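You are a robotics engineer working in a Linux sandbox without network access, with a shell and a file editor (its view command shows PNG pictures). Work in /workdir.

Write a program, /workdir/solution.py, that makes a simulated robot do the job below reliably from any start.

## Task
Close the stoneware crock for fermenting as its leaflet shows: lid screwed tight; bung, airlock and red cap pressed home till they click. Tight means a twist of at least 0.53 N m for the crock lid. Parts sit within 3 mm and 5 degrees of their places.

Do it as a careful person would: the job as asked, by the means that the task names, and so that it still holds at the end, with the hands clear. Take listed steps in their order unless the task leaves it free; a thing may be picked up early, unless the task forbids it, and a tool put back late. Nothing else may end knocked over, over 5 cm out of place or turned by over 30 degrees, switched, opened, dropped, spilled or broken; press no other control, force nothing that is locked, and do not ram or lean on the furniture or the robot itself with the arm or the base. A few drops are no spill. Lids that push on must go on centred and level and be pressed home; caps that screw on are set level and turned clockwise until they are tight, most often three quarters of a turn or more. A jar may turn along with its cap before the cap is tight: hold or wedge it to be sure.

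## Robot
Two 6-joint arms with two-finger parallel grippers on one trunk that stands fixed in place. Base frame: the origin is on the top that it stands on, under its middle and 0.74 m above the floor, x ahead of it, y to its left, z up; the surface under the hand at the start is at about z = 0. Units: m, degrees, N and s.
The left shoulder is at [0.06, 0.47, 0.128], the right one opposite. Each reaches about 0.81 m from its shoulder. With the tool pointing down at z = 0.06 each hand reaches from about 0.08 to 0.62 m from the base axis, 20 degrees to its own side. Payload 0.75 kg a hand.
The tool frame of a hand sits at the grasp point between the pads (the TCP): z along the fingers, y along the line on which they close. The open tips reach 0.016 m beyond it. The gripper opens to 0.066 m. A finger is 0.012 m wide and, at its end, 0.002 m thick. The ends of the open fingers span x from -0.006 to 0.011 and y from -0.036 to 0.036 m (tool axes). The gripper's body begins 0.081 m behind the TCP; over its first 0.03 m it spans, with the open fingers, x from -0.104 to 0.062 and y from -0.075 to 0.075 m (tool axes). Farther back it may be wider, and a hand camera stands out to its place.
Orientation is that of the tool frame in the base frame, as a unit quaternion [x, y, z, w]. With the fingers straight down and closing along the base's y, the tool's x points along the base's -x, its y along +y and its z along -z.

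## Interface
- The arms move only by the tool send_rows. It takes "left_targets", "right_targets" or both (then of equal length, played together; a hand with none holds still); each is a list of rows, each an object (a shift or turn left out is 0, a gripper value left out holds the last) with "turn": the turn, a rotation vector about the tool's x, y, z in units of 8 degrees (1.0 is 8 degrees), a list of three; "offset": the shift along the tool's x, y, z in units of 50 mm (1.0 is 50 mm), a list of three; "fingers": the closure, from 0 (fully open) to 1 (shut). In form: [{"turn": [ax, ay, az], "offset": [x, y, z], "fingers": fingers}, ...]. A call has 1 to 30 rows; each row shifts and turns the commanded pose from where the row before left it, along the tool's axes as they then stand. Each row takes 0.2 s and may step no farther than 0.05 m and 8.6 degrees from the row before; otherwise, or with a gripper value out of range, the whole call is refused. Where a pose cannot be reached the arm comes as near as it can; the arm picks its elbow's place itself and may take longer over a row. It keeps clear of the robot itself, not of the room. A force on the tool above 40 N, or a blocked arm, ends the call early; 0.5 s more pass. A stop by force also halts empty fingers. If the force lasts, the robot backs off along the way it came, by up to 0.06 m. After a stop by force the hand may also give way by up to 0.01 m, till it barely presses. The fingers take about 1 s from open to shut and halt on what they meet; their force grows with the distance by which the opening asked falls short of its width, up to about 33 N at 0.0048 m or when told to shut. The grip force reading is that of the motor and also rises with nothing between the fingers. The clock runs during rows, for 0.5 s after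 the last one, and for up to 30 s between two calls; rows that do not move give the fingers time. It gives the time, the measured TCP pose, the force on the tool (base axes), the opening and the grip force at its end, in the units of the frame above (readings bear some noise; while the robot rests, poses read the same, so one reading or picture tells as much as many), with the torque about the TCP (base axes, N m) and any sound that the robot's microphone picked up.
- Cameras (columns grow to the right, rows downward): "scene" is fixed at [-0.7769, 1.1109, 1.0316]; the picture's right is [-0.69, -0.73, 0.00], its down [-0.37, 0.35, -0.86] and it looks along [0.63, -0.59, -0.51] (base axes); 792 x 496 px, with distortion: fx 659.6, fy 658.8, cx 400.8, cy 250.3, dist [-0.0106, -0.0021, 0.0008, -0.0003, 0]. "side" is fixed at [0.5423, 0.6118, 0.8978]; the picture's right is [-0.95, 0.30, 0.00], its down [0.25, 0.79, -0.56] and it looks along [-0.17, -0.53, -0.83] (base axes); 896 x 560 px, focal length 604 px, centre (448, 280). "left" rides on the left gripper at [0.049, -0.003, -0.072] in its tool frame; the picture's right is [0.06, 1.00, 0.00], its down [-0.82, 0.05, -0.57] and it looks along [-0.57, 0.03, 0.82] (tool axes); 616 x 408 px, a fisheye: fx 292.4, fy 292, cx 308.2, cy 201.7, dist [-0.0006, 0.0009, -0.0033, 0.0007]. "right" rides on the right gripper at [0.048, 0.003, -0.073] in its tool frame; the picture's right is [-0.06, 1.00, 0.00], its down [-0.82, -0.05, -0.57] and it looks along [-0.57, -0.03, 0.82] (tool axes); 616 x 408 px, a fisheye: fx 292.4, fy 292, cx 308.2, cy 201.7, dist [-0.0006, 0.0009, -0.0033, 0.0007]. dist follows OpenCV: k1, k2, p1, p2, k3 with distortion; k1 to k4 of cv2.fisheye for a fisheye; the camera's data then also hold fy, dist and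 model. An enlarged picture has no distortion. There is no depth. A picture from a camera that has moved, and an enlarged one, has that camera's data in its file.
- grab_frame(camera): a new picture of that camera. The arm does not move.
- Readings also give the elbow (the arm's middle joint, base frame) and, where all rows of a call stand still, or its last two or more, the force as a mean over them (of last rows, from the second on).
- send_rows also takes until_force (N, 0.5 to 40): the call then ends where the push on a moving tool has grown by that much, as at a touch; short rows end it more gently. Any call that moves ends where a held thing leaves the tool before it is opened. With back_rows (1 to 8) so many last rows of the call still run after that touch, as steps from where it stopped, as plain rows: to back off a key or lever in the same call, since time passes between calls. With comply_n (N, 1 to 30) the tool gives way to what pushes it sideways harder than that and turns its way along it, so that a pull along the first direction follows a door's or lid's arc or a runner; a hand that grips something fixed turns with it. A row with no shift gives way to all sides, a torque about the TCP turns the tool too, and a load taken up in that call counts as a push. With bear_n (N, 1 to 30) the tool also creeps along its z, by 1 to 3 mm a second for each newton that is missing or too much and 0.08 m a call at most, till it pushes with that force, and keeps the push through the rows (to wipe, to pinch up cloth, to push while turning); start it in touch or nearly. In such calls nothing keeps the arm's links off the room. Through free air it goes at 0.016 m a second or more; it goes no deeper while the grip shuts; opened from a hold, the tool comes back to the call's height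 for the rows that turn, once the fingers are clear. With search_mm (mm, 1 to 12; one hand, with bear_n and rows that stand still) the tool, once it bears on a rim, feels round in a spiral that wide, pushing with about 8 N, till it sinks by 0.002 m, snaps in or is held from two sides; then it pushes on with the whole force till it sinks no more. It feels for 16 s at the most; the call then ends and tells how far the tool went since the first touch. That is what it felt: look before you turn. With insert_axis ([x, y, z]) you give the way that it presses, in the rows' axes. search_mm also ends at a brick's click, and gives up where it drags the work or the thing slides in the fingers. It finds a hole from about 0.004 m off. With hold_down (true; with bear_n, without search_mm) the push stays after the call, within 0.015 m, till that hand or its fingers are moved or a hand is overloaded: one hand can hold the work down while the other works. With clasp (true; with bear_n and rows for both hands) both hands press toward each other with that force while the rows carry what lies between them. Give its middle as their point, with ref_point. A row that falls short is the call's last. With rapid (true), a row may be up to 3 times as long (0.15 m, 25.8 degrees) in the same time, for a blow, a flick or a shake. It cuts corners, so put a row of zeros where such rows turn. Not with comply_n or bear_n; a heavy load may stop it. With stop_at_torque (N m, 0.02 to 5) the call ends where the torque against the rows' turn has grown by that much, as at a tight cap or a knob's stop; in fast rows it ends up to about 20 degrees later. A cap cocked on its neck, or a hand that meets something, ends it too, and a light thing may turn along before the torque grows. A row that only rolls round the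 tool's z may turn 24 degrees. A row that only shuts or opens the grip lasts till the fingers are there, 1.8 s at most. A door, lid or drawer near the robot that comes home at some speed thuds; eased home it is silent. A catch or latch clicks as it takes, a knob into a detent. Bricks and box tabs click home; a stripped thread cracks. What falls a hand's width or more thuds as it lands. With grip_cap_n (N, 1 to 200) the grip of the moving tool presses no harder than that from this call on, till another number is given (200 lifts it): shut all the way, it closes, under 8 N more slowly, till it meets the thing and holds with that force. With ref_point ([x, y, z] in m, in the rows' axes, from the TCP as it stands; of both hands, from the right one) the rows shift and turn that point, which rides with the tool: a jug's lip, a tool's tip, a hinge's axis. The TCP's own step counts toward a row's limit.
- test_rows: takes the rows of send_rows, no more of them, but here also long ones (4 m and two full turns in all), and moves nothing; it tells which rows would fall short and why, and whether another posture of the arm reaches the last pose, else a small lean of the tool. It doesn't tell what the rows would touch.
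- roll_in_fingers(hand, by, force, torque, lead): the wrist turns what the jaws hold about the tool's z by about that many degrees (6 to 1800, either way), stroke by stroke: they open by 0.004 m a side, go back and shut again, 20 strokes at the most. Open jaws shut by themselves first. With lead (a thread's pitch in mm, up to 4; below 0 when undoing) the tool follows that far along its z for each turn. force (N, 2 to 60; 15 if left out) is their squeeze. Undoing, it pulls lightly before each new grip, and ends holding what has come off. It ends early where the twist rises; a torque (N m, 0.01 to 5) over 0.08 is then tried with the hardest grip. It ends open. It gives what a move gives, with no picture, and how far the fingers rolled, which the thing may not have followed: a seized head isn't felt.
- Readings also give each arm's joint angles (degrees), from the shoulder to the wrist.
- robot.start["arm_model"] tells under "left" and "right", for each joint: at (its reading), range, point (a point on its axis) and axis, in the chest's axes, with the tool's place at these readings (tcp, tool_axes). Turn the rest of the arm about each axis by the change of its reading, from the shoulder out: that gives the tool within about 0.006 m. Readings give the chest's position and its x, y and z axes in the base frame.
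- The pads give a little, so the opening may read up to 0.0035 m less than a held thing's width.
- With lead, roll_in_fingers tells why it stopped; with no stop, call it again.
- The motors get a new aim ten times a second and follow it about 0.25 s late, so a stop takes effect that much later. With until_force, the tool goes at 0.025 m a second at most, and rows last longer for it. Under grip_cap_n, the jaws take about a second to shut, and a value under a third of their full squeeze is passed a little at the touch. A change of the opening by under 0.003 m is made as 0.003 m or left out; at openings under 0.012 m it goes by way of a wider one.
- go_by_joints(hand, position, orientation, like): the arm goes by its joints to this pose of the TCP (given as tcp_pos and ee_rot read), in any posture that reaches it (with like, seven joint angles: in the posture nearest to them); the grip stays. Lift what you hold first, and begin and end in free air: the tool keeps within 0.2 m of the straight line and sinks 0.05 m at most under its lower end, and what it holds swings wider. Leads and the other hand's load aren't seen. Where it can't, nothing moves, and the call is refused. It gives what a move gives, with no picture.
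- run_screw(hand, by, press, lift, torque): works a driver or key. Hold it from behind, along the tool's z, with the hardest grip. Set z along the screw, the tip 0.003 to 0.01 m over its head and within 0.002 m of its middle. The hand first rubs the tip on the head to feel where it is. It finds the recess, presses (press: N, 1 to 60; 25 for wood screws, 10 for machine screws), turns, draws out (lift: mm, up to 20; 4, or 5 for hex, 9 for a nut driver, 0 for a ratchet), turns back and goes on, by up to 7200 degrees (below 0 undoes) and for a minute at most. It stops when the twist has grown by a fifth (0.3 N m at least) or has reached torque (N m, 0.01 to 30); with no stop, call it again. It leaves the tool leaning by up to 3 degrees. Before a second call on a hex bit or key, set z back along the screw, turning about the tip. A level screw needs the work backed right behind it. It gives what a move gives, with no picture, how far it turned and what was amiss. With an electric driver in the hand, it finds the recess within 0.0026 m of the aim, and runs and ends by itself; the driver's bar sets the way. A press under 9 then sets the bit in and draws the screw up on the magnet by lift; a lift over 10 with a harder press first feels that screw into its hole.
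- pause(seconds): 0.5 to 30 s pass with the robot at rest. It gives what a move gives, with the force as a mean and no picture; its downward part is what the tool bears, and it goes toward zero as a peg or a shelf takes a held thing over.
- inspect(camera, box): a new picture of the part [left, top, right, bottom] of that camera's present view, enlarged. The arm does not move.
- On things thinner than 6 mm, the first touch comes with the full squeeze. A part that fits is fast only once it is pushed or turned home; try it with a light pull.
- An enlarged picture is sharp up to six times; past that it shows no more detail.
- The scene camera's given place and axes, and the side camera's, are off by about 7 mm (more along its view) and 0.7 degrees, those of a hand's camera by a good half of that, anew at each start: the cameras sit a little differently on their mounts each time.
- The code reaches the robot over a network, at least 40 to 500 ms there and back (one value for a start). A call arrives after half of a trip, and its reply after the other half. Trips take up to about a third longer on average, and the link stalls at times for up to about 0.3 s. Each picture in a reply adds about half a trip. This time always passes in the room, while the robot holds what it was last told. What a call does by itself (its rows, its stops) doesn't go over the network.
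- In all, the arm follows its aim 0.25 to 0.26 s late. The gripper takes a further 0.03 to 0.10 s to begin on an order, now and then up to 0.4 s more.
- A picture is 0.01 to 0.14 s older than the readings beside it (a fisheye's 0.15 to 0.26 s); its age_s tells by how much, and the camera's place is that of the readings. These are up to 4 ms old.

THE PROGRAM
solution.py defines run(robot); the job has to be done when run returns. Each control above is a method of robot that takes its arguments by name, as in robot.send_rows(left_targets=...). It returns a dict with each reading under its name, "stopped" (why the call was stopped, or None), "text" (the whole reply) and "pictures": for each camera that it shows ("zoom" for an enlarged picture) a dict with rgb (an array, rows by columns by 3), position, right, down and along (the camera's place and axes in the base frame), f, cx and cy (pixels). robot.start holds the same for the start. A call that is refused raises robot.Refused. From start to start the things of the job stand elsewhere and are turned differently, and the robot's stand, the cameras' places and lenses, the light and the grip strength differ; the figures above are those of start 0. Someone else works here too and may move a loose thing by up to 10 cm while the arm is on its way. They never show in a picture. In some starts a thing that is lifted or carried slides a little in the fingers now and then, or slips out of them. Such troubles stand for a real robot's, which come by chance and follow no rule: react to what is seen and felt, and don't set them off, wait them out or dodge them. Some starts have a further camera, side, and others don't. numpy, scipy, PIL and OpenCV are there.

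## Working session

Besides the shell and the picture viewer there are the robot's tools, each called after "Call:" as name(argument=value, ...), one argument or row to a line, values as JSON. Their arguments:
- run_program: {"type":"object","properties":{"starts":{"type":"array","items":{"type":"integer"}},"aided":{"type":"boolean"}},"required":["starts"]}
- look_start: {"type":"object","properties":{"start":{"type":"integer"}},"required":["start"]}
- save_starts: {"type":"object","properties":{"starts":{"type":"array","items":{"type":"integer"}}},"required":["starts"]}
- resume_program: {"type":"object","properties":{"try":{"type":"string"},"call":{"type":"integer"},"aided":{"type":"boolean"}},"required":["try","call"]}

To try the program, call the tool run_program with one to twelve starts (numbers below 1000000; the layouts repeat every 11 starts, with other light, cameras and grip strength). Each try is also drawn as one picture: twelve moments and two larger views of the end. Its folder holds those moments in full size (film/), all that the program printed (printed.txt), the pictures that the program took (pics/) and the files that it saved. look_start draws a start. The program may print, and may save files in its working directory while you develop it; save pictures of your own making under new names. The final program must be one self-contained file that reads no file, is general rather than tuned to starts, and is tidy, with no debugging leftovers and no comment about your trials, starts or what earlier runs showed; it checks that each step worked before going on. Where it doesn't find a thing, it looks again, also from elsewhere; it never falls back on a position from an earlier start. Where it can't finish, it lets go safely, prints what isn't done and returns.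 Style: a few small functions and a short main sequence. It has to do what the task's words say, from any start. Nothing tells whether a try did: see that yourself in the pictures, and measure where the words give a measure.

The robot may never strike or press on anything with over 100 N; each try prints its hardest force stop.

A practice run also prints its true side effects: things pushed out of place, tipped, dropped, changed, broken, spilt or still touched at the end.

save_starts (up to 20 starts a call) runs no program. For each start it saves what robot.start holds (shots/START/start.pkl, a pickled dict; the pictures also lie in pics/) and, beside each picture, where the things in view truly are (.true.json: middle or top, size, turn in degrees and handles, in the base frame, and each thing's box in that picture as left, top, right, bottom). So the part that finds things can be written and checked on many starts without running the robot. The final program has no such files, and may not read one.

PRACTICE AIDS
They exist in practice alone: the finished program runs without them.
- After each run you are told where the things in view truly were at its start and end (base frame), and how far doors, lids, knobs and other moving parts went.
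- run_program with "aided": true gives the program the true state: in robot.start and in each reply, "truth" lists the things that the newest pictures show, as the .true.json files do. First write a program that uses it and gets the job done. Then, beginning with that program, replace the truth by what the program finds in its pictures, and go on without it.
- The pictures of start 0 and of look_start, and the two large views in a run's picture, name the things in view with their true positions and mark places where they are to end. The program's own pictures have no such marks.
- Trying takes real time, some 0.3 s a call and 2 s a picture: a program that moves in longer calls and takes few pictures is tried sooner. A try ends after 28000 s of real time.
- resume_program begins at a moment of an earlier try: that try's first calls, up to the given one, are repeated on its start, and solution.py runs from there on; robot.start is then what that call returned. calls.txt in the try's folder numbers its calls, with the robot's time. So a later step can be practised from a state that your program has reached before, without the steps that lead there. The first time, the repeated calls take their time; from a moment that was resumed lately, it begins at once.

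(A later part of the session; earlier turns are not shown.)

```bash
cd /workdir; cut -c1-200 runs/023*/notes.txt | grep -v look | sed 's/  */ /g; s/op[0-9.]* g[0-9.]*//; s/c\[21[0-9],1[0-9],81\]t0//; s/M\[[^]]*\]//'
```

```text
[343] start  b[0,0,191]t0 a[0,-1,222]t0 2
[344] push -1 off[-0. -0. 0.3 0.1 -0.1 -0. ] F[ 0.7 -1.1 4. ]    b[0,0,191]t0 a[0,0,222]t0
[345] push -1 off[-0.1 -0. -0. 0. 0. 0. ] F[-0.3 -3.5 1.6]    b[0,0,191]t0 a[0,0,222]t0
[346] push -1 off[-0.1 0.1 0. 0.1 0. -0. ] F[-1.6 -3.2 -1.7]    b[0,0,191]t0 a[0,0,222]t0
[347] push -1 off[-0.1 0.2 0. 0.1 0. -0. ] F[-0.6 -4.3 -0.3]    b[0,0,191]t0 a[0,0,222]t0
[348] push -1 off[-0.2 0.1 -0. -0. 0.1 -0.1] F[-2. -3.1 -4.7]    b[0,0,191]t0 a[0,0,222]t0
[349] push -1 off[-0. 0.2 0. 0.1 -0.1 -0. ] F[-0.9 -1.9 -5.8]    b[0,0,191]t0 a[0,0,222]t0
[350] push -1 off[-0.2 -0. 0.1 -0. -0. 0.1] F[-0.9 2.1 -7.3]    b[0,-1,191]t0 a[0,-1,222]t0
[351] push -1 off[-0.2 0.1 0. 0. 0. 0. ] F[-1.4 -0.9 -8. ]    b[0,0,191]t0 a[0,0,222]t0
[352] push -1 off[-0.1 0.1 -0. 0. 0. 0. ] F[-1.4 -2.2 -7.5]    b[0,0,191]t0 a[0,0,222]t0
[353] push -1 off[-0.1 0.1 -0. 0. 0. 0. ] F[ -1.5 -2.8 -10.3]    b[0,0,191]t0 a[0,0,222]t0
[354] push -1 off[-0.3 -0.1 -0. -0.2 0. -0.1] F[ -3. -3. -13.6]    b[0,0,191]t0 a[0,0,222]t0
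[355] push -1 off[-0.2 0.1 0. -0. -0. 0.1] F[ -2.7 0.7 -12.6]    b[0,0,191]t0 a[0,0,222]t0
[356] push -1 off[-0.1 0.3 0. 0. 0. 0. ] F[ 0.9 -1.1 -8.2]    b[0,0,191]t0 a[0,0,222]t0
[357] heard: pop
[357] push -1 off[ 0.1 1.6 3.8 0.7 0.6 -0.3] F[-0.7 -3.7 -6.9]    b[0,0,195]t1 a[1,0,227]t1
[358] relax [-0.1 -2.3 -1.2 0.1 -0.2 0.1] F[ 1.8 -1.9 6.6]    b[0,0,195]t1 a[1,0,227]t1
[360] push 2 off[-0.2 0.4 1. 0.1 0. 0.2] F[ 0.6 -4.1 5.4]    b[0,-1,192]t1 a[0,0,223]t1
[361] push 4 off[-0.2 0.3 -0. 0. -0.1 0.3] F[-1. -2. 9.5]    b[0,-1,192]t1 a[0,0,223]t1
[362] push 4 off[-0.3 0.4 -0.1 0.1 -0.1 0.3] F[ 0.8 -1.2 15.8]    b[0,-1,192]t1 a[0,0,223]t1
[363] heard: snap
[363] push 4 off[-0.3 -0.1 -0.9 -0.2 0.2 -0.1] F[ 1.8 0.9 19.6]    b[0,0,191]t0 a[0,0,222]t0
[364] held  b[0,0,191]t0 a[0,0,222]t0 F[ 1.7 1.4 20.4]   2
[365] relax [ 0. 2.2 1.5 -1.4 0.1 0.5] F[-3.8 -4. -2.5]    b[0,0,191]t0 a[0,0,222]t0
[365] pressed  b[0,0,191]t0 a[0,0,222]t0 2
[366] push -1 off[-0.5 -0. -0. -0.3 0.1 0. ] F[-1.8 -1.6 -1.5]    b[0,0,191]t0 a[0,0,222]t0
[367] push -1 off[-0.4 0.2 -0.1 0.1 0.1 0.2] F[ 2.4 -1.2 3.7]    b[0,0,191]t0 a[0,0,222]t0
[368] push -1 off[-0.5 0.1 -0. -0. 0.1 0.2] F[ 0.8 -3.4 1.1]    b[0,0,191]t0 a[0,0,222]t0
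[369] push -1 off[-0.5 0.2 0. -0. 0.1 0.1] F[ 1.2 -1.7 -0.5]    b[0,0,191]t0 a[0,0,222]t0
[370] push -1 off[-0.5 0.4 0. 0.1 0.2 0.1] F[ 2.5 -1.9 0.9]    b[0,0,191]t0 a[0,0,222]t0
[371] push -1 off[-0.2 1. 0.2 0.2 0.1 -0.1] F[1.9 0.3 1.2]    b[0,0,191]t0 a[0,0,222]t0
[372] push -1 off[-0.3 0.9 -0. 0.2 0.1 -0.2] F[ 1.4 1.4 -2. ]    b[0,0,191]t0 a[0,0,222]t0
[373] push -1 off[-0.3 0.5 -0.1 -0. 0.1 -0.2] F[-1.8 -0.5 -4.6]    b[0,0,191]t0 a[0,0,222]t0
[374] push -1 off[-0.3 0.3 -0. -0.1 0. -0.2] F[ -3. 2.3 -10.5]    b[0,0,191]t0 a[0,0,222]t0
[375] heard: pop
[375] push -1 off[ 0.2 0.7 3.7 0.5 -0.5 0. ] F[-1.4 1.5 -4.4]    b[0,0,195]t1 a[0,0,226]t1
[376] relax [-0.5 -1.9 -0.4 0.3 -0.2 -0.2] F[-1.4 -2.7 0.5]    b[0,0,195]t1 a[0,0,226]t1
[378] out  b[0,-1,202]t1 a[0,0,233]t1
[380] push 2 off[-0.5 0.1 1.3 0.3 -0.2 -0.1] F[3.4 3.9 4.5]    b[0,-1,192]t0 a[0,-1,223]t0
[381] push 4 off[-0.5 -0.2 -0.1 0.3 -0. 0.1] F[0.7 3.2 4.7]    b[0,-1,192]t0 a[0,-1,223]t0
[382] push 4 off[-0.1 -0.3 -0.2 -0.1 0.1 -0. ] F[-1.4 -0.1 7.6]    b[0,-1,192]t0 a[0,-1,223]t0
[383] push 4 off[-0.1 -0.2 -0.1 -0. -0. 0.1] F[ 1.2 2.6 16.8]    b[0,-1,192]t0 a[0,-1,223]t0
[384] push 4 off[-0. -0.1 0. 0.1 0. 0.1] F[-3.1 -1.8 18.9]    b[0,-1,192]t0 a[0,-1,223]t0
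[385] heard: snap
[385] push 4 off[-0. -0.2 -0.9 -0.1 -0. 0.2] F[ 1.9 6.5 24.5]    b[0,0,191]t0 a[0,-1,222]t0
[386] held  b[0,0,191]t0 a[0,0,222]t0 F[ 1.3 2.6 27.1]   2
[387] relax [ 0.1 4.3 1.1 -3. 1.3 1.5] F[ 0.1 4. -1.9]    b[0,0,191]t0 a[0,0,222]t0
[387] pressed  b[0,0,191]t0 a[0,0,222]t0 2
[388] push -1 off[-0.3 0.4 0. 0.2 0. 0.3] F[2.1 6.3 0. ]    b[0,0,191]t0 a[0,-1,222]t0
[389] push -1 off[-0.4 0.5 0. 0.3 0.2 0.2] F[ 2.8 6.2 -0.5]    b[0,0,191]t0 a[0,0,222]t0
[390] push -1 off[-0.4 0.4 -0.1 -0.2 0.1 -0.5] F[ 3.8 3.7 -1.3]    b[0,0,191]t0 a[0,0,222]t0
[391] push -1 off[-0.3 0.3 0.1 -0.1 -0.1 -0.3] F[-0.8 6.6 -6.8]    b[0,0,191]t0 a[0,-1,222]t0
[392] heard: pop
[392] push -1 off[-0.1 0.4 3.8 0.6 -0.2 0.3] F[-0.6 3.4 -3.2]    b[0,0,195]t1 a[0,-1,226]t1
[393] relax [-0.2 -0.6 -0.4 -0.2 0.1 0.4] F[1.4 3.5 0.7]    b[0,0,195]t1 a[0,-1,226]t1
[396] out  b[0,1,223]t0 a[0,0,254]t0
[402] push 2 off[0.1 0.2 1. 0.1 0.2 0.2] F[5.6 7. 4.2]    b[0,0,192]t0 a[0,-1,223]t0
[403] push 4 off[ 0.2 0.2 0. 0.1 -0.3 0. ] F[3.6 5.5 6.2]    b[0,-1,192]t0 a[0,-1,223]t0
[404] push 4 off[ 0.1 -0.1 -0.1 0. -0.2 0.1] F[ 3.6 6.5 10.7]    b[0,-1,192]t0 a[0,-1,223]t0
[405] push 4 off[-0.2 -0.5 -0. -0.1 0.2 -0.4] F[ 1.2 3.2 13.9]    b[0,-1,192]t0 a[0,-1,223]t0
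[406] push 4 off[-0.1 -0.5 -0. -0.1 -0. -0.1] F[ 1.6 2.9 17.1]    b[0,-1,192]t0 a[0,-1,223]t0
[407] push 4 off[-0.2 -0.8 0. 0.1 -0.4 0.5] F[ 1. 4.7 21. ]    b[0,-1,192]t1 a[-1,-1,223]t1
[408] heard: snap
[408] push 4 off[-0.2 -0.9 -0.6 -0.1 0. 0.1] F[ 3.2 7. 25.7]    b[0,0,191]t0 a[0,0,222]t0
[409] held  b[0,0,191]t0 a[0,0,222]t0 F[ 2.8 6.7 27.2]   2
[410] heard: pop
[410] relax [ 0.1 5.1 1.6 -2.3 1.2 0.9] F[ 4.9 7.6 -0.7]    b[0,0,191]t0 a[0,0,222]t0
[410] pressed  b[0,0,191]t0 a[0,0,222]t0 1
[411] push -1 off[-0.6 -0.8 1.9 0. -0.1 0.2] F[ 3.4 6. -1. ]    b[0,0,193]t1 a[0,0,224]t0
[412] push -1 off[-0.7 0. 1.1 0.4 -0.1 0.3] F[ 0.5 2. -4.1]    b[0,1,194]t1 a[-1,0,225]t1
[413] relax [ 0.1 0.1 -0.3 -0.2 -0.4 0.6] F[ 2. 4.1 -2.3]    b[0,1,195]t1 a[-1,0,226]t1
real 742 s, cpu 1 s
```

```bash
cd /workdir; wc -l src/*.py; cat src/a_head.py src/b_belief.py
```

```text
  128 src/a_head.py
   88 src/b_belief.py
  285 src/c_vision.py
   81 src/d_plan.py
  180 src/e_move.py
   69 src/f_find.py
  242 src/g_steps.py
   48 src/h_main.py
 1121 total
"""Closes a fermenting crock: weight, seal, lid, bung, airlock, float and cap, in the leaflet's order.

Every part is a solid of revolution. Its outline is fitted in the hand cameras' pictures, and one
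Kalman filter learns from these fits where the parts are and how far the arms are off their readings.
"""
from collections import namedtuple
from functools import partial
from itertools import product

import cv2
import numpy as np
from numpy.linalg import inv, norm, solve
from scipy.spatial.transform import Rotation

MM, DEG = 1e-3, np.pi / 180
RANDOM = np.random.default_rng(0)
OTHER = {'left': 'right', 'right': 'left'}
SIDE = {'left': 1, 'right': -1}
YAWS = np.arange(0, 360, 10) * DEG

# Profile: (radius, height) in mm, anticlockwise. Edges: the corners of it that show as circles.
# Colour: log red/green, log green and log blue/green against the table's, each with its leeway.
Shape = namedtuple('Shape', 'profile edges colour leeway')
SHAPES = {
    'crock': Shape([(0, 0), (56.4, 0), (66, 15), (73, 30), (77, 45), (79.2, 60), (80, 75), (79.2, 92), (77.5, 103),
                    (73.2, 115), (67.5, 125), (59.6, 135), (54, 141), (54, 157), (42.5, 157), (42.5, 161.5),
                    (41, 161.5), (41, 100), (0, 100)], [7, 13, 16], (.42, -.9, -.45), (.25, .6, .5)),
    'weight': Shape([(0, 0), (37, 0), (37, 11), (35.3, 14), (10.9, 14), (10.9, 33), (0, 33)],
                    [1, 2], (-.17, -.1, -.06), (.06, .4, .06)),
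    'seal': Shape([(44, 0), (53, 0), (53, 5.5), (44, 5.5), (44, 0)], [0, 1, 2, 3], (.86, -.8, -.36), (.25, .45, .2)),
    'lid': Shape([(0, 0), (59.8, 0), (59.8, 16), (58.3, 20), (19.8, 20), (19.8, 44), (11.7, 44), (10.5, 42.5),
                  (10.5, 20), (0, 20)], [1, 3, 5, 7], (.06, 0, .02), (.04, .4, .06)),
    'bung': Shape([(0, 0), (8.5, 0), (10, 4.9), (10, 13.6), (14.55, 13.6), (14.55, 25.3), (6.2, 25.3), (4.6, 23.3),
                   (4.6, 1), (0, 1)], [1, 4, 5], (.06, -1.3, .03), (.15, .55, .15)),
    'airlock': Shape([(0, 0), (3.1, 0), (4.3, 2.9), (4.3, 19.1), (17.3, 19.1), (17.3, 43), (17.3, 43.9), (17.3, 74),
                      (14.9, 74), (14.9, 22), (0, 22)], [1, 4, 5, 6, 7, 8], (-.02, 0, .055), (.05, .3, .035)),
    'float': Shape([(0, 0), (11.35, 0), (11.35, 30), (0, 30)], [1, 2], (-.3, -.4, .44), (.3, .6, .22)),
    'cap': Shape([(0, 0), (20.8, 0), (20.8, 12), (0, 12)], [1, 2], (1.05, -1, -.05), (.4, .6, .2)),
}
PROFILE = {name: np.array(shape.profile) * MM for name, shape in SHAPES.items()}
GLASSY = ('weight', 'airlock')

# A finger in the tool frame, in mm, with y counted from its pad: cross-sections (z, x0, x1, y0, y1)
# that hold it, and the straight edges that a hand's own camera sees against the table.
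FINGER = np.array([(15.3, -1.4, 8.3, 0, 1.6), (-14, -11.8, 14.2, 2.8, 14.4), (-45, -23, 28, 6, 32),
                   (-62, -28, 28, 8, 34)]) * MM
FINGER_EDGES = np.array([((8.3, 0, 15.25), (-1.4, -.1, 14.9)), ((-1.4, -.1, 14.9), (-11.8, 2.8, -14)),
                         ((8.3, 1.6, 15.25), (14.2, 14.4, -14))]) * MM


# ---------------------------------------------------------------- frames and arm kinematics

def pose(R=np.eye(3), p=(0, 0, 0)):
    R, p = np.asarray(R), np.asarray(p)
    T = np.zeros(np.broadcast_shapes(R.shape[:-2], p.shape[:-1]) + (4, 4))
    T[..., :3, :3], T[..., :3, 3], T[..., 3, 3] = R, p, 1
    return T


def shift(x=0., y=0., z=0.):
    return pose(p=np.stack(np.broadcast_arrays(x, y, z), -1))


def spin(axis, angle):
    T, i, j = shift(0. * np.asarray(angle)), (axis + 1) % 3, (axis + 2) % 3
    T[..., i, i] = T[..., j, j] = np.cos(angle)
    T[..., j, i], T[..., i, j] = np.sin(angle), -np.sin(angle)
    return T


def up(height, T):
    return shift(z=height) @ T


def step(v):
    """The transform for a shift and a rotation vector."""
    return pose(Rotation.from_rotvec(v[..., 3:]).as_matrix(), v[..., :3])


def between(A, B):
    """The step that leads from A to B, in A's axes."""
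    D = inv(A) @ B
    return np.concatenate([D[..., :3, 3], Rotation.from_matrix(D[..., :3, :3]).as_rotvec()], -1)


def carry(T, X):
    return X @ np.swapaxes(T[..., :3, :3], -1, -2) + T[..., None, :3, 3]


def unit(v):
    return v / (norm(v, axis=-1, keepdims=True) + 1e-12)


UPPER_ARM, FOREARM, WRIST, ELBOW_SET = .3059, .3, .1997, 11.3 * DEG
JOINT_RANGE = np.array([(-150, -60, 33, -168, 17, -168), (150, 66, 165, 168, 120, 168)]) * DEG


def shoulder(hand):
    return shift(.06, .47 * SIDE[hand], .128)


def links(hand, q):
    """The frames of elbow and tool for joint angles q (swing, lean, bend, roll, pitch, twist)."""
    q = np.moveaxis(q, -1, 0)
    upper = shoulder(hand) @ spin(2, q[0]) @ spin(1, q[1] + ELBOW_SET)
    elbow = upper @ shift(z=UPPER_ARM) @ spin(1, q[2] - ELBOW_SET)
    return elbow, elbow @ shift(z=FOREARM) @ spin(2, q[3]) @ spin(1, q[4]) @ spin(2, q[5]) @ shift(z=WRIST)


def joints(hand, T):
    """The joint angles for tool pose T; out of reach the elbow comes out straight."""
    w = (T @ shift(z=-WRIST) - shoulder(hand))[..., :3, 3]
    far = norm(w, axis=-1)
    bend = np.arccos(np.clip((far ** 2 - UPPER_ARM ** 2 - FOREARM ** 2) / (2 * UPPER_ARM * FOREARM), -1, 1))
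    lean = np.arccos(w[..., 2] / far) - np.arctan2(FOREARM * np.sin(bend), UPPER_ARM + FOREARM * np.cos(bend))
    swing = np.arctan2(w[..., 1], w[..., 0])
    W = spin(1, -lean - bend) @ spin(2, -swing) @ T
    return np.stack([swing, lean - ELBOW_SET, bend + ELBOW_SET, np.arctan2(W[..., 1, 2], W[..., 0, 2]),
                     np.arccos(np.clip(W[..., 2, 2], -1, 1)), np.arctan2(W[..., 2, 1], -W[..., 2, 0])], -1)


def joint_room(q):
    return np.minimum(q - JOINT_RANGE[0], JOINT_RANGE[1] - q).min(-1)


def pointing(yaw, tilt):
    """The tool pointing down, its camera on the side opposite to yaw, then tilted towards yaw."""
    return spin(2, yaw) @ spin(1, np.pi - tilt)


# ---------------------------------------------------------------- what is known

def spread(mm, degrees):
    return np.r_[np.broadcast_to(mm, 3) * MM, np.broadcast_to(degrees, 3) * DEG]


ARM_ERRORS = {'joints': np.array([1.2, .6, .6, 3, 1.5, 2]) * DEG, 'base': spread(4, .4),
              'flex': spread(1, .25), 'mount': spread(3.5, .4)}


class Belief:
    """Kalman filter over blocks of six unknowns: the errors of each arm and the pose of each part."""

    def __init__(self, start):
        names = [(hand, error) for hand in SIDE for error in ARM_ERRORS] + list(SHAPES)
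        self.block = {name: slice(6 * i, 6 * i + 6) for i, name in enumerate(names)}
        self.x, self.P = np.zeros(6 * len(names)), np.zeros((6 * len(names),) * 2)
        self.reading, self.opening, self.parent, self.anchor = {}, {}, {}, {}
        self.read(start)
        self.mount = {hand: inv(self.reading[hand]) @ camera_pose(start['pictures'][hand]) for hand in SIDE}
        self.flexed_at = {hand: joints(hand, self.reading[hand]) for hand in SIDE}
        for hand in SIDE:
            for error, sigma in ARM_ERRORS.items():
                self.doubt((hand, error), sigma)

    def read(self, reply):
        for hand in SIDE:
            if hand + '_tcp_pos' in reply:
                turn = Rotation.from_quat(reply[hand + '_ee_rot']).as_matrix()
                self.reading[hand] = pose(turn, reply[hand + '_tcp_pos'])
                self.opening[hand] = reply[hand + '_opening']

    def doubt(self, name, sigma, keep=1.):
        b = self.block[name]
        self.x[b] *= keep
        self.P[b] *= keep
        self.P[:, b] *= keep
        self.P[b, b] += np.diag(sigma ** 2)

    def age(self, hand):
        """What the arm bends by is forgotten as its posture changes."""
        q = joints(hand, self.reading[hand])
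        keep = .98 * np.exp(-(norm(q - self.flexed_at[hand]) / (30 * DEG)) ** 2)
        self.doubt((hand, 'flex'), ARM_ERRORS['flex'] * np.sqrt(1 - keep ** 2), keep)
        self.flexed_at[hand] = q

    def put(self, name, T, parent, sigma):
        """From now on the part at T rides with parent: a hand, the crock or None for the table."""
        self.parent[name], self.anchor[name] = parent, inv(self.frame(parent)) @ T
        self.doubt(name, sigma, keep=0.)

    def frame(self, name, x=None):
        x = self.x if x is None else x
        if name is None:
            return np.eye(4)
        if name in SHAPES:
            return self.frame(self.parent[name], x) @ self.anchor[name] @ step(x[self.block[name]])
        offsets, base, flex = (x[self.block[name, error]] for error in ('joints', 'base', 'flex'))
        q = joints(name, self.reading[name])
        read, true = links(name, np.array([q, q + offsets]))[1]
        return shoulder(name) @ step(base) @ inv(shoulder(name)) @ true @ inv(read) @ self.reading[name] @ step(flex)

    def camera(self, hand, x=None):
        x = self.x if x is None else x
        return self.frame(hand, x) @ self.mount[hand] @ step(x[self.block[hand, 'mount']])

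    def blocks_under(self, name):
        if name in SHAPES:
            return [name] + self.blocks_under(self.parent[name])
        return [(name, error) for error in ARM_ERRORS] if name else []

    def seen_from(self, hand, name):
        """The pose of a part or hand in a camera's frame, and its Jacobian by the unknowns."""
        M, J = inv(self.camera(hand)) @ self.frame(name), np.zeros((6, len(self.x)))
        for block in set(self.blocks_under(hand) + self.blocks_under(name)):
            for i in np.arange(len(self.x))[self.block[block]]:
                x = self.x + 1e-5 * (np.arange(len(self.x)) == i)
                J[:, i] = between(M, inv(self.camera(hand, x)) @ self.frame(name, x)) / 1e-5
        return M, J

    def learn(self, J, H, g, floor):
        """Takes in a fit with information H and gradient g, trusting it no further than floor."""
        gain = self.P @ J.T @ inv(np.eye(6) + H @ (J @ self.P @ J.T + floor))
        self.x += gain @ g
        self.P -= gain @ H @ J @ self.P
        self.P = (self.P + self.P.T) / 2
```

```bash
cd /workdir; cat src/c_vision.py src/d_plan.py
```

```text
# ---------------------------------------------------------------- pictures

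Fit = namedtuple('Fit', 'step H g share')
Find = namedtuple('Find', 'worth pose fit')


def camera_pose(picture):
    axes = np.array([picture['right'], picture['down'], picture['along']]).T
    return pose(Rotation.from_matrix(axes).as_matrix(), picture['position'])


class View:
    """One picture of a hand's camera, fisheye or enlarged."""

    def __init__(self, hand, picture):
        self.hand, self.picture, self.rgb = hand, picture, picture['rgb'].astype(np.float32)
        self.tone = cv2.GaussianBlur(np.sqrt(self.rgb + 2), (0, 0), .8)
        gx, gy = (cv2.Sobel(self.tone, cv2.CV_32F, *d) / 8 for d in ((1, 0), (0, 1)))
        grain = np.dstack([(gx * gx - gy * gy).sum(2), (2 * gx * gy).sum(2)])
        strength = norm(grain, axis=2, keepdims=True)
        self.noise = max(.025, float(np.sqrt(np.median(strength))))
        self.grain = grain / (strength + (3 * self.noise) ** 2)
        self.free = np.zeros(self.rgb.shape[:2], np.uint8)
        self.free[3:-3, 3:-3] = 1
        if picture.get('model') == 'fisheye':
            v, u = np.indices(self.free.shape)
            self.free[np.hypot(u - picture['cx'], v - picture['cy']) > picture['f']] = 0

    def project(self, X):
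        p, r = self.picture, np.hypot(X[..., 0], X[..., 1]) + 1e-12
        if p.get('model') == 'fisheye':
            angle = np.arctan2(r, X[..., 2])
            scale = angle * np.polyval([*p['dist'][::-1], 1], np.minimum(angle, 1.3) ** 2) / r
        else:
            scale = 1 / np.maximum(X[..., 2], 1e-3)
        return X[..., :2] * scale[..., None] * [p['f'], p.get('fy', p['f'])] + [p['cx'], p['cy']]

    def trace(self, M, X, tangent):
        """The pixels of outline points and the outline's normals there."""
        uv = self.project(carry(M, X))
        return uv, unit(self.project(carry(M, X + 1e-4 * tangent)) - uv)[..., ::-1] * [1, -1]

    def cover(self, X):
        """Leaves out what lies behind the hull of these points."""
        if X[:, 2].max() > 0:
            uv = self.project(X[X[:, 2] > 0]).clip(-3000, 3000)
            hull = cv2.convexHull(np.round(uv).astype(np.int32))
            cv2.fillConvexPoly(self.free, hull, 0)
            cv2.polylines(self.free, [hull], True, 0, 5)


def lookup(image, uv):
    u, v = np.round(np.moveaxis(uv, -1, 0)).astype(int)
    return image[v.clip(0, image.shape[0] - 1), u.clip(0, image.shape[1] - 1)]


def outline(name, M, gap):
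    """For poses M in a camera's frame: points on the part's outline, their tangents and normals, and which face it."""
    profile, M = PROFILE[name], M[..., None, :, :]
    run = np.diff(profile, axis=0)
    out = unit(run[:, ::-1] * [1, -1])
    eye = -np.einsum('...ij,...i->...j', M[..., :3, :3], M[..., :3, 3])
    away, bearing = np.hypot(eye[..., 0], eye[..., 1]) + 1e-9, np.arctan2(eye[..., 1], eye[..., 0])
    pieces = []

    def add(r, z, angle, along, normal, shown):
        r, z, c, s, shown = np.broadcast_arrays(r, z, np.cos(bearing + angle), np.sin(bearing + angle), shown)
        pieces.append((np.stack([r * c, r * s, z], -1),
                       np.stack([along[0] * c - along[2] * s, along[0] * s + along[2] * c, along[1] + 0 * c], -1),
                       np.stack([normal[0] * c, normal[0] * s, normal[1] + 0 * c], -1), shown[..., None]))

    for i in SHAPES[name].edges:
        r, z = profile[i]
        angle = np.linspace(0, 2 * np.pi, max(8, int(2 * np.pi * r / gap)), endpoint=False)
        facing = [n[0] * (away * np.cos(angle) - r) + n[1] * (eye[..., 2] - z) > 0 for n in (out[i - 1], out[i])]
        add(r, z, angle, (0, 0, 1), out[i - 1] + out[i], facing[0] | facing[1])
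    for (r, z), (dr, dz), normal in zip(profile, run, out):
        if dz > gap / 3:
            count = int(np.ceil(np.hypot(dr, dz) / gap))
            u, grazing = (np.arange(count) + .5) / count, (r + dr * (eye[..., 2] - z) / dz) / away
            for side in (1, -1):
                add(r + u * dr, z + u * dz, side * np.arccos(grazing.clip(-1, 1)), unit(np.array([dr, dz, 0])),
                    normal, abs(grazing) < 1)
    X, tangent, normal, shown = (np.concatenate(column, -2) for column in zip(*pieces))
    return X, tangent, normal, shown[..., 0]


def hides(name, M, X):
    """Which points X of the camera's frame lie behind the part at M."""
    X, eye = carry(inv(M), X), inv(M)[:3, 3]
    ray, hit = eye - X, np.zeros(len(X), bool)
    for (r0, z0), (r1, z1) in zip(PROFILE[name], PROFILE[name][1:]):
        if z0 == z1:
            t = (z0 - X[:, 2]) / (ray[:, 2] + 1e-12)
            r = norm(X[:, :2] + t[:, None] * ray[:, :2], axis=1)
            hit |= (t > 0) & (t < 1) & ((r - r0) * (r - r1) <= 0)
            continue
        slope = (r1 - r0) / (z1 - z0)
        cone = lambda p, lead: np.c_[p[:, :2], 1j * (lead + slope * p[:, 2])]
        at, by = cone(X, r0 - slope * z0), cone(ray, 0)
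        a, b, c = ((u * v).sum(1).real for u, v in ((by, by), (at, by), (at, at)))
        for side in (1, -1):
            t = (side * np.sqrt(np.maximum(b * b - a * c, 0)) - b) / (a + 1e-15)
            z = X[:, 2] + t * ray[:, 2]
            hit |= (b * b > a * c) & (t > 0) & (t < 1) & ((z - z0) * (z - z1) <= 0)
    return hit


def likeness(view, M, X, tangent, shown, blur):
    """How well the picture's edges run along an outline, for each of the poses M."""
    uv, n = view.trace(M, X, tangent)
    grain = lookup(cv2.GaussianBlur(view.grain * view.free[..., None], (0, 0), blur), uv)
    along = grain[..., 0] * (n[..., 0] ** 2 - n[..., 1] ** 2) + grain[..., 1] * 2 * n[..., 0] * n[..., 1]
    return (along * shown).sum(-1) / np.maximum(shown.sum(-1), 1)


def scatter(S, count):
    return RANDOM.multivariate_normal(np.zeros(6), S, count, check_valid='ignore')


def rough_fit(view, M, S, X, tangent):
    """The step from M, within the covariance S, that lays the outline best on the picture's edges."""
    few = RANDOM.permutation(len(X))[:70]
    X, tangent = X[few], tangent[few]
    uv, size = view.project(carry(M, X)), 1.5
    blur = np.sqrt(np.mean((view.project(carry(M @ step(scatter(S, 50)), X)) - uv) ** 2))
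    best, weight = np.zeros((1, 6)), inv(S + 1e-10 * np.eye(6))
    while blur * size > 1:
        tries = np.r_[best, best[RANDOM.integers(len(best), size=1200)] + size * scatter(S, 1200)]
        score = likeness(view, M @ step(tries), X, tangent, np.ones(len(X)), np.clip(blur * size / 8, .7, 5))
        score *= np.exp(-np.einsum('ni,ij,nj->n', tries, weight, tries) / 150)
        best, size = tries[np.argsort(-score)[:20]], size / 2.5
    return best[0]


def nearest_edges(view, uv, n, reach):
    """How far along its normal each point has an edge, and how clear that edge is (0 to 1)."""
    s = np.arange(-reach - 1.5, reach + 1.6, .5)
    strips = [((uv + k * n[:, ::-1] * [1, -1])[:, None] + s[:, None] * n[:, None]).astype(np.float32)
              for k in (-1.5, 0, 1.5)]
    tone = np.mean([cv2.remap(view.tone, strip, None, cv2.INTER_LINEAR) for strip in strips], 0)
    slope = norm(tone[:, 2:] - tone[:, :-2], axis=2)
    before, at, after, s = slope[:, :-2], slope[:, 1:-1], slope[:, 2:], s[2:-2]
    peak = at * ((at >= before) & (at >= after))
    j = np.arange(len(uv)), (np.sqrt(peak) * np.exp(-(s / reach) ** 2)).argmax(1)
    fine = np.clip((before[j] - after[j]) / (before[j] - 2 * at[j] + after[j] - 1e-9), -1, 1) / 4
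    return s[j[1]] + fine, peak[j] ** 2 / (peak[j] ** 2 + (3 * view.noise) ** 2)


def fine_fit(view, M, S, delta, points):
    """Refines the step from M on the edges. Gives it with its information, gradient and share of matched points."""
    for reach in (4, 3, 2, 2, 1.5, 1.5):
        X, tangent = points(M @ step(delta))
        if len(X) < 12:
            return Fit(delta, np.zeros((6, 6)), np.zeros(6), 0.)
        uv, n = view.trace(M @ step(delta), X, tangent)
        off, clear = nearest_edges(view, uv, n, reach)
        A = ((view.project(carry(M @ step(delta + 1e-5 * np.eye(6)), X)) - uv) * n).sum(-1).T / 1e-5
        wanted = off + A @ delta
        for _ in range(4):
            weight = clear / (1 + ((wanted - A @ delta) / (reach / 3)) ** 2)
            H, g = A.T @ (A * weight[:, None]), A.T @ (wanted * weight)
            delta = S @ solve(np.eye(6) + H @ S, g)
    return Fit(delta, H, g, np.mean(clear * (abs(wanted - A @ delta) < 1)))


def finger_corners(opening, side):
    return np.array([[(x, side * (y + opening / 2), z) for x in (x0, x1) for y in (y0, y1)]
                     for z, x0, x1, y0, y1 in FINGER])


def cover_fingers(belief, view):
    for hand in SIDE:
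        M = inv(belief.camera(view.hand)) @ belief.frame(hand)
        for side in (1, -1):
            corners = finger_corners(belief.opening[hand], side)
            rims = np.linspace(corners, corners[:, [1, 3, 0, 2]], 4, axis=1)
            slices = np.concatenate([np.linspace(a, b, 3) for a, b in zip(rims, rims[1:])]).reshape(-1, 16, 3)
            for a, b in zip(slices, slices[1:]):
                view.cover(carry(M, np.r_[a, b]))


def fit_mount(belief, view):
    """Learns from the open fingers in a hand's own picture how its camera sits."""
    a, b = FINGER_EDGES[:, 0], FINGER_EDGES[:, 1]
    X = np.linspace(a, b, 18)[2:-2].reshape(-1, 3) + [0, belief.opening[view.hand] / 2, 0]
    X, tangent = (np.r_[v, v * [1, -1, 1]] for v in (X, np.tile(unit(b - a), (14, 1))))
    M, J = belief.seen_from(view.hand, view.hand)
    S = J @ belief.P @ J.T
    _, H, g, share = fine_fit(view, M, S, rough_fit(view, M, S, X, tangent), lambda _: (X, tangent))
    if share > .6:
        belief.learn(J, H, g, np.diag(spread(.15, .05) ** 2))
    return share > .6


def visible_outline(belief, view, name, M):
    size = PROFILE[name].max()
    X, tangent, normal, shown = outline(name, M, np.clip(5 * norm(M[:3, 3]) / view.picture['f'], size / 60, size / 8))
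    skin = carry(M, X + .3 * MM * normal)
    shown &= lookup(view.free, view.project(skin)) > 0
    for other in {name, *belief.parent}:
        if (other == name or other not in GLASSY) and shown.any():
            at = M if other == name else inv(belief.camera(view.hand)) @ belief.frame(other)
            shown[shown] = ~hides(other, at, skin[shown])
    return X[shown], tangent[shown]


def match(belief, view, name, M, S):
    """Fits a part's outline within S of the pose M, as fine_fit does; None if too little of it is in sight."""
    X, tangent = visible_outline(belief, view, name, M)
    if len(X) >= 20:
        return fine_fit(view, M, S, rough_fit(view, M, S, X, tangent), partial(visible_outline, belief, view, name))


def fit_part(belief, view, name):
    """Fits a part near where it is believed to be. True if it is there, False if not, None if it can't be seen."""
    if len(visible_outline(belief, view, name, inv(belief.camera(view.hand)) @ belief.frame(name))[0]) < 20:
        return None
    M, J = belief.seen_from(view.hand, name)
    fit = match(belief, view, name, M, J @ belief.P @ J.T)
    if fit.share > .5:
        learn_fit(belief, view, name, fit)
    return bool(fit.share > .5)


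def learn_fit(belief, view, name, fit):
    """Takes in a fit, allowing for the errors of the part's shape and of the picture."""
    M, J = belief.seen_from(view.hand, name)
    sight, size, pixel = unit(inv(M)[:3, 3]), PROFILE[name].max(), norm(M[:3, 3]) / view.picture['f']
    floor = np.diag(np.r_[[(.1 * MM + .2 * pixel) ** 2] * 3, [((.15 * MM + .3 * pixel) / size) ** 2] * 3])
    floor[:3, :3] += np.outer(sight, sight) * (norm(M[:3, 3]) * (.05 * MM + .2 * pixel) / size) ** 2
    belief.learn(J, fit.H / 2, fit.g / 2, floor)


TABLE = np.mgrid[.03:.64:.004, -.56:.5:.004, 0:1].reshape(3, -1).T


def skin_points(name, share=1.):
    """Points on the part's surface, or drawn in to that share of its size."""
    middle = PROFILE[name].mean(0)
    r, z = (middle + share * (PROFILE[name] - middle)).T
    return carry(spin(2, np.arange(8) * np.pi / 4), np.c_[r, 0 * r, z]).reshape(-1, 3)


def resting_poses(name):
    """The ways in which a part may rest on the table, with its middle over the origin."""
    radius, height = PROFILE[name].max(0)
    if name == 'airlock':
        return spin(2, np.arange(0, 360, 15) * DEG) @ shift(z=radius) @ spin(1, np.pi / 2) @ shift(z=-height / 2)
    return shift(z=np.array([12 * MM * (name == 'seal')]))


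def colour_map(view, table, colour, leeway):
    """How near each pixel comes to a colour (0 to 1), given pixels of which most show the bare table."""
    hue = np.log(cv2.GaussianBlur(view.rgb, (0, 0), 1.2) + 6)
    hue -= hue[..., 1:2] * [1, 0, 1]
    hue -= np.median(lookup(hue, table), 0)
    return view.free / (1 + (((hue - colour) / leeway) ** 2).sum(-1) ** 2 / 4)


def search(belief, view, name):
    """Looks for a part on all of the table in view, by colour and outline. Gives the likeliest place, if any."""
    eye, rests, size = inv(belief.camera(view.hand)), resting_poses(name), PROFILE[name].max()
    uv = view.project(carry(eye, TABLE))
    in_view = (lookup(view.free, uv) > 0) & (norm(carry(eye, TABLE), axis=1) < .6)
    if in_view.sum() < 50:
        return None
    spots, uv, inside = pose(p=TABLE[in_view]), uv[in_view], RANDOM.permutation(skin_points(name, .75))[:48]
    like = colour_map(view, uv, SHAPES[name].colour, SHAPES[name].leeway)
    colour = lambda M: lookup(like, view.project(carry(M, inside))).mean(-1)
    scale = view.picture['f'] / np.median(norm((eye @ spots)[:, :3, 3], axis=1))
    busy = lookup(cv2.GaussianBlur(norm(view.grain, axis=2) * view.free, (0, 0), 14 * MM * scale), uv)
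    spots = spots[np.argsort(-colour(eye @ spots @ rests[0]) * busy)[:max(300, 2000 // len(rests))]]
    M = (eye @ spots[:, None] @ rests).reshape(-1, 4, 4)
    X, tangent, _, shown = outline(name, M, size / 10)
    score, finds = colour(M) ** 2 * likeness(view, M, X, tangent, shown, max(1.5, 1.8 * MM * scale)), []
    for _ in range(5):
        best = M[score.argmax()]
        score[(norm(M[:, :3, 3] - best[:3, 3], axis=1) < 12 * MM) & (M[:, :3, 2] @ best[:3, 2] > .9)] = -1
        fit = match(belief, view, name, best, np.diag(spread(4, (4, 4, 0)) ** 2))
        if fit:
            finds.append(Find(fit.share * colour(best @ step(fit.step)), inv(eye) @ best, fit))
    return max(finds, key=lambda find: find.worth, default=None)


# ---------------------------------------------------------------- keeping clear

# Balls (x, y, z, radius in mm) that hold the hand's body, its camera and the wrist, in the tool frame.
BODY = np.array([(0, 48, -98, 28), (0, -48, -98, 28), (0, 0, -120, 40), (-45, 0, -115, 25), (-85, 0, -112, 34),
                 (46, 0, -86, 20), (0, 0, -165, 38), (0, 0, -200, 42)]) * MM
FINGER_BALLS = np.array([(3, 1, 11, 4), (2, 4, 0, 8), (1, 8, -14, 13), (2, 18, -45, 24)]) * MM


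def arm_balls(hand, q, opening):
    """Centres and radii of balls round the fingers, the hand and the forearm."""
    elbow, tool = links(hand, q)
    finger = FINGER_BALLS + [0, opening / 2, 0, 0]
    balls = np.r_[finger, finger * [1, -1, 1, 1], BODY]
    forearm = np.linspace((0, 0, 0), (0, 0, .24), 5)
    return np.concatenate([carry(tool, balls[:, :3]), carry(elbow, forearm)], -2), np.r_[balls[:, 3], [.04] * 5]


def distance_to(name, T, X):
    """How far the points X are from the surface of a part at T."""
    X, corner, run = carry(inv(T), X), PROFILE[name][:-1], np.diff(PROFILE[name], axis=0)
    off = np.stack([np.hypot(X[..., 0], X[..., 1]), X[..., 2]], -1)[..., None, :] - corner
    along = ((off * run).sum(-1) / (run * run).sum(-1)).clip(0, 1)
    return norm(off - along[..., None] * run, axis=-1).min(-1)


def clearance(belief, hand, q, opening, touching=()):
    """The least distance of the arm, and of what it carries, from everything else, for each posture q."""
    X, r = arm_balls(hand, q, opening)
    tips = 2 * len(FINGER_BALLS)
    gaps = [norm(X[:, :tips + len(BODY)] - shoulder(hand)[:3, 3], axis=-1) - r[:tips + len(BODY)] - .07]
    for name, parent in belief.parent.items():
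        if parent == hand and name not in touching:
            held = carry(inv(belief.frame(hand)) @ belief.frame(name), skin_points(name))
            X, r = np.concatenate([X, carry(links(hand, q)[1], held)], -2), np.r_[r, np.zeros(len(held))]
    other, other_r = arm_balls(OTHER[hand], joints(OTHER[hand], belief.frame(OTHER[hand])), .066)
    solid = slice(tips if touching else 0, None)
    x, y, z = np.moveaxis(X, -1, 0)
    leaflet = np.maximum(.51 * z - .86 * (x - .48), .02 - y)
    gaps += [(np.minimum(z, leaflet) - r)[:, solid], np.hypot(x, y) - r - .045, .66 - x - r,
             (norm(X[..., None, :] - other, axis=-1) - other_r).min(-1) - r - .01]
    for name, parent in belief.parent.items():
        if parent != hand:
            gaps.append((distance_to(name, belief.frame(name), X) - r)[:, solid if name in touching else slice(None)])
    return np.concatenate(gaps, -1).min(-1)


def ease(belief, hand, T, opening, touching=()):
    """How comfortable each of the tool poses T is: 1 at best, below 0 where it can't be taken."""
    q = joints(hand, T.reshape(-1, 4, 4))
    worth = np.minimum(joint_room(q) / (20 * DEG), 1)
    can = worth > 0
    if can.any():
        worth[can] = np.minimum(worth[can], clearance(belief, hand, q[can], opening, touching) / .025)
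    return worth.reshape(T.shape[:-2])


def joint_path(stops):
    """Postures through the stops, near enough to each other to be rows."""
    legs = [np.linspace(a, b, 2 + int(norm((b - a) * [1.4, 1.4, 1.2, .8, .9, .8]) / (5 * DEG)))[1:]
            for a, b in zip(stops, stops[1:])]
    return np.concatenate([stops[:1], *legs])


def route(belief, hand, goal):
    """A clear way to the goal in joint angles, straight or through one or two stops; None if there is none."""
    start, end = joints(hand, belief.frame(hand)), joints(hand, goal)
    gap = lambda q: clearance(belief, hand, q, belief.opening[hand])
    ends, ways = gap(np.array([start, end])), []
    for attempt in range(300):
        share = np.sort(RANDOM.random((min(attempt, 1 + attempt % 2), 1)), 0)
        lift = RANDOM.normal([0, -10, 0, 0, 0, 0], [12, 12, 15, 8, 15, 8], (len(share), 6)) * DEG * (1 + attempt / 100)
        q = joint_path(np.array([start, *(start + share * (end - start) + lift).clip(*JOINT_RANGE), end]))
        run = np.r_[0, np.cumsum(norm(np.diff(q, axis=0), axis=1))]
        wanted = np.minimum(.035, np.minimum(ends[0] + .02 * run, ends[1] + .02 * (run[-1] - run)) - .004)
        if (gap(q) > wanted).all():
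            ways.append(q)
            if attempt == 0 or len(ways) == 4:
                break
    return min(ways, key=len) if ways else None
```

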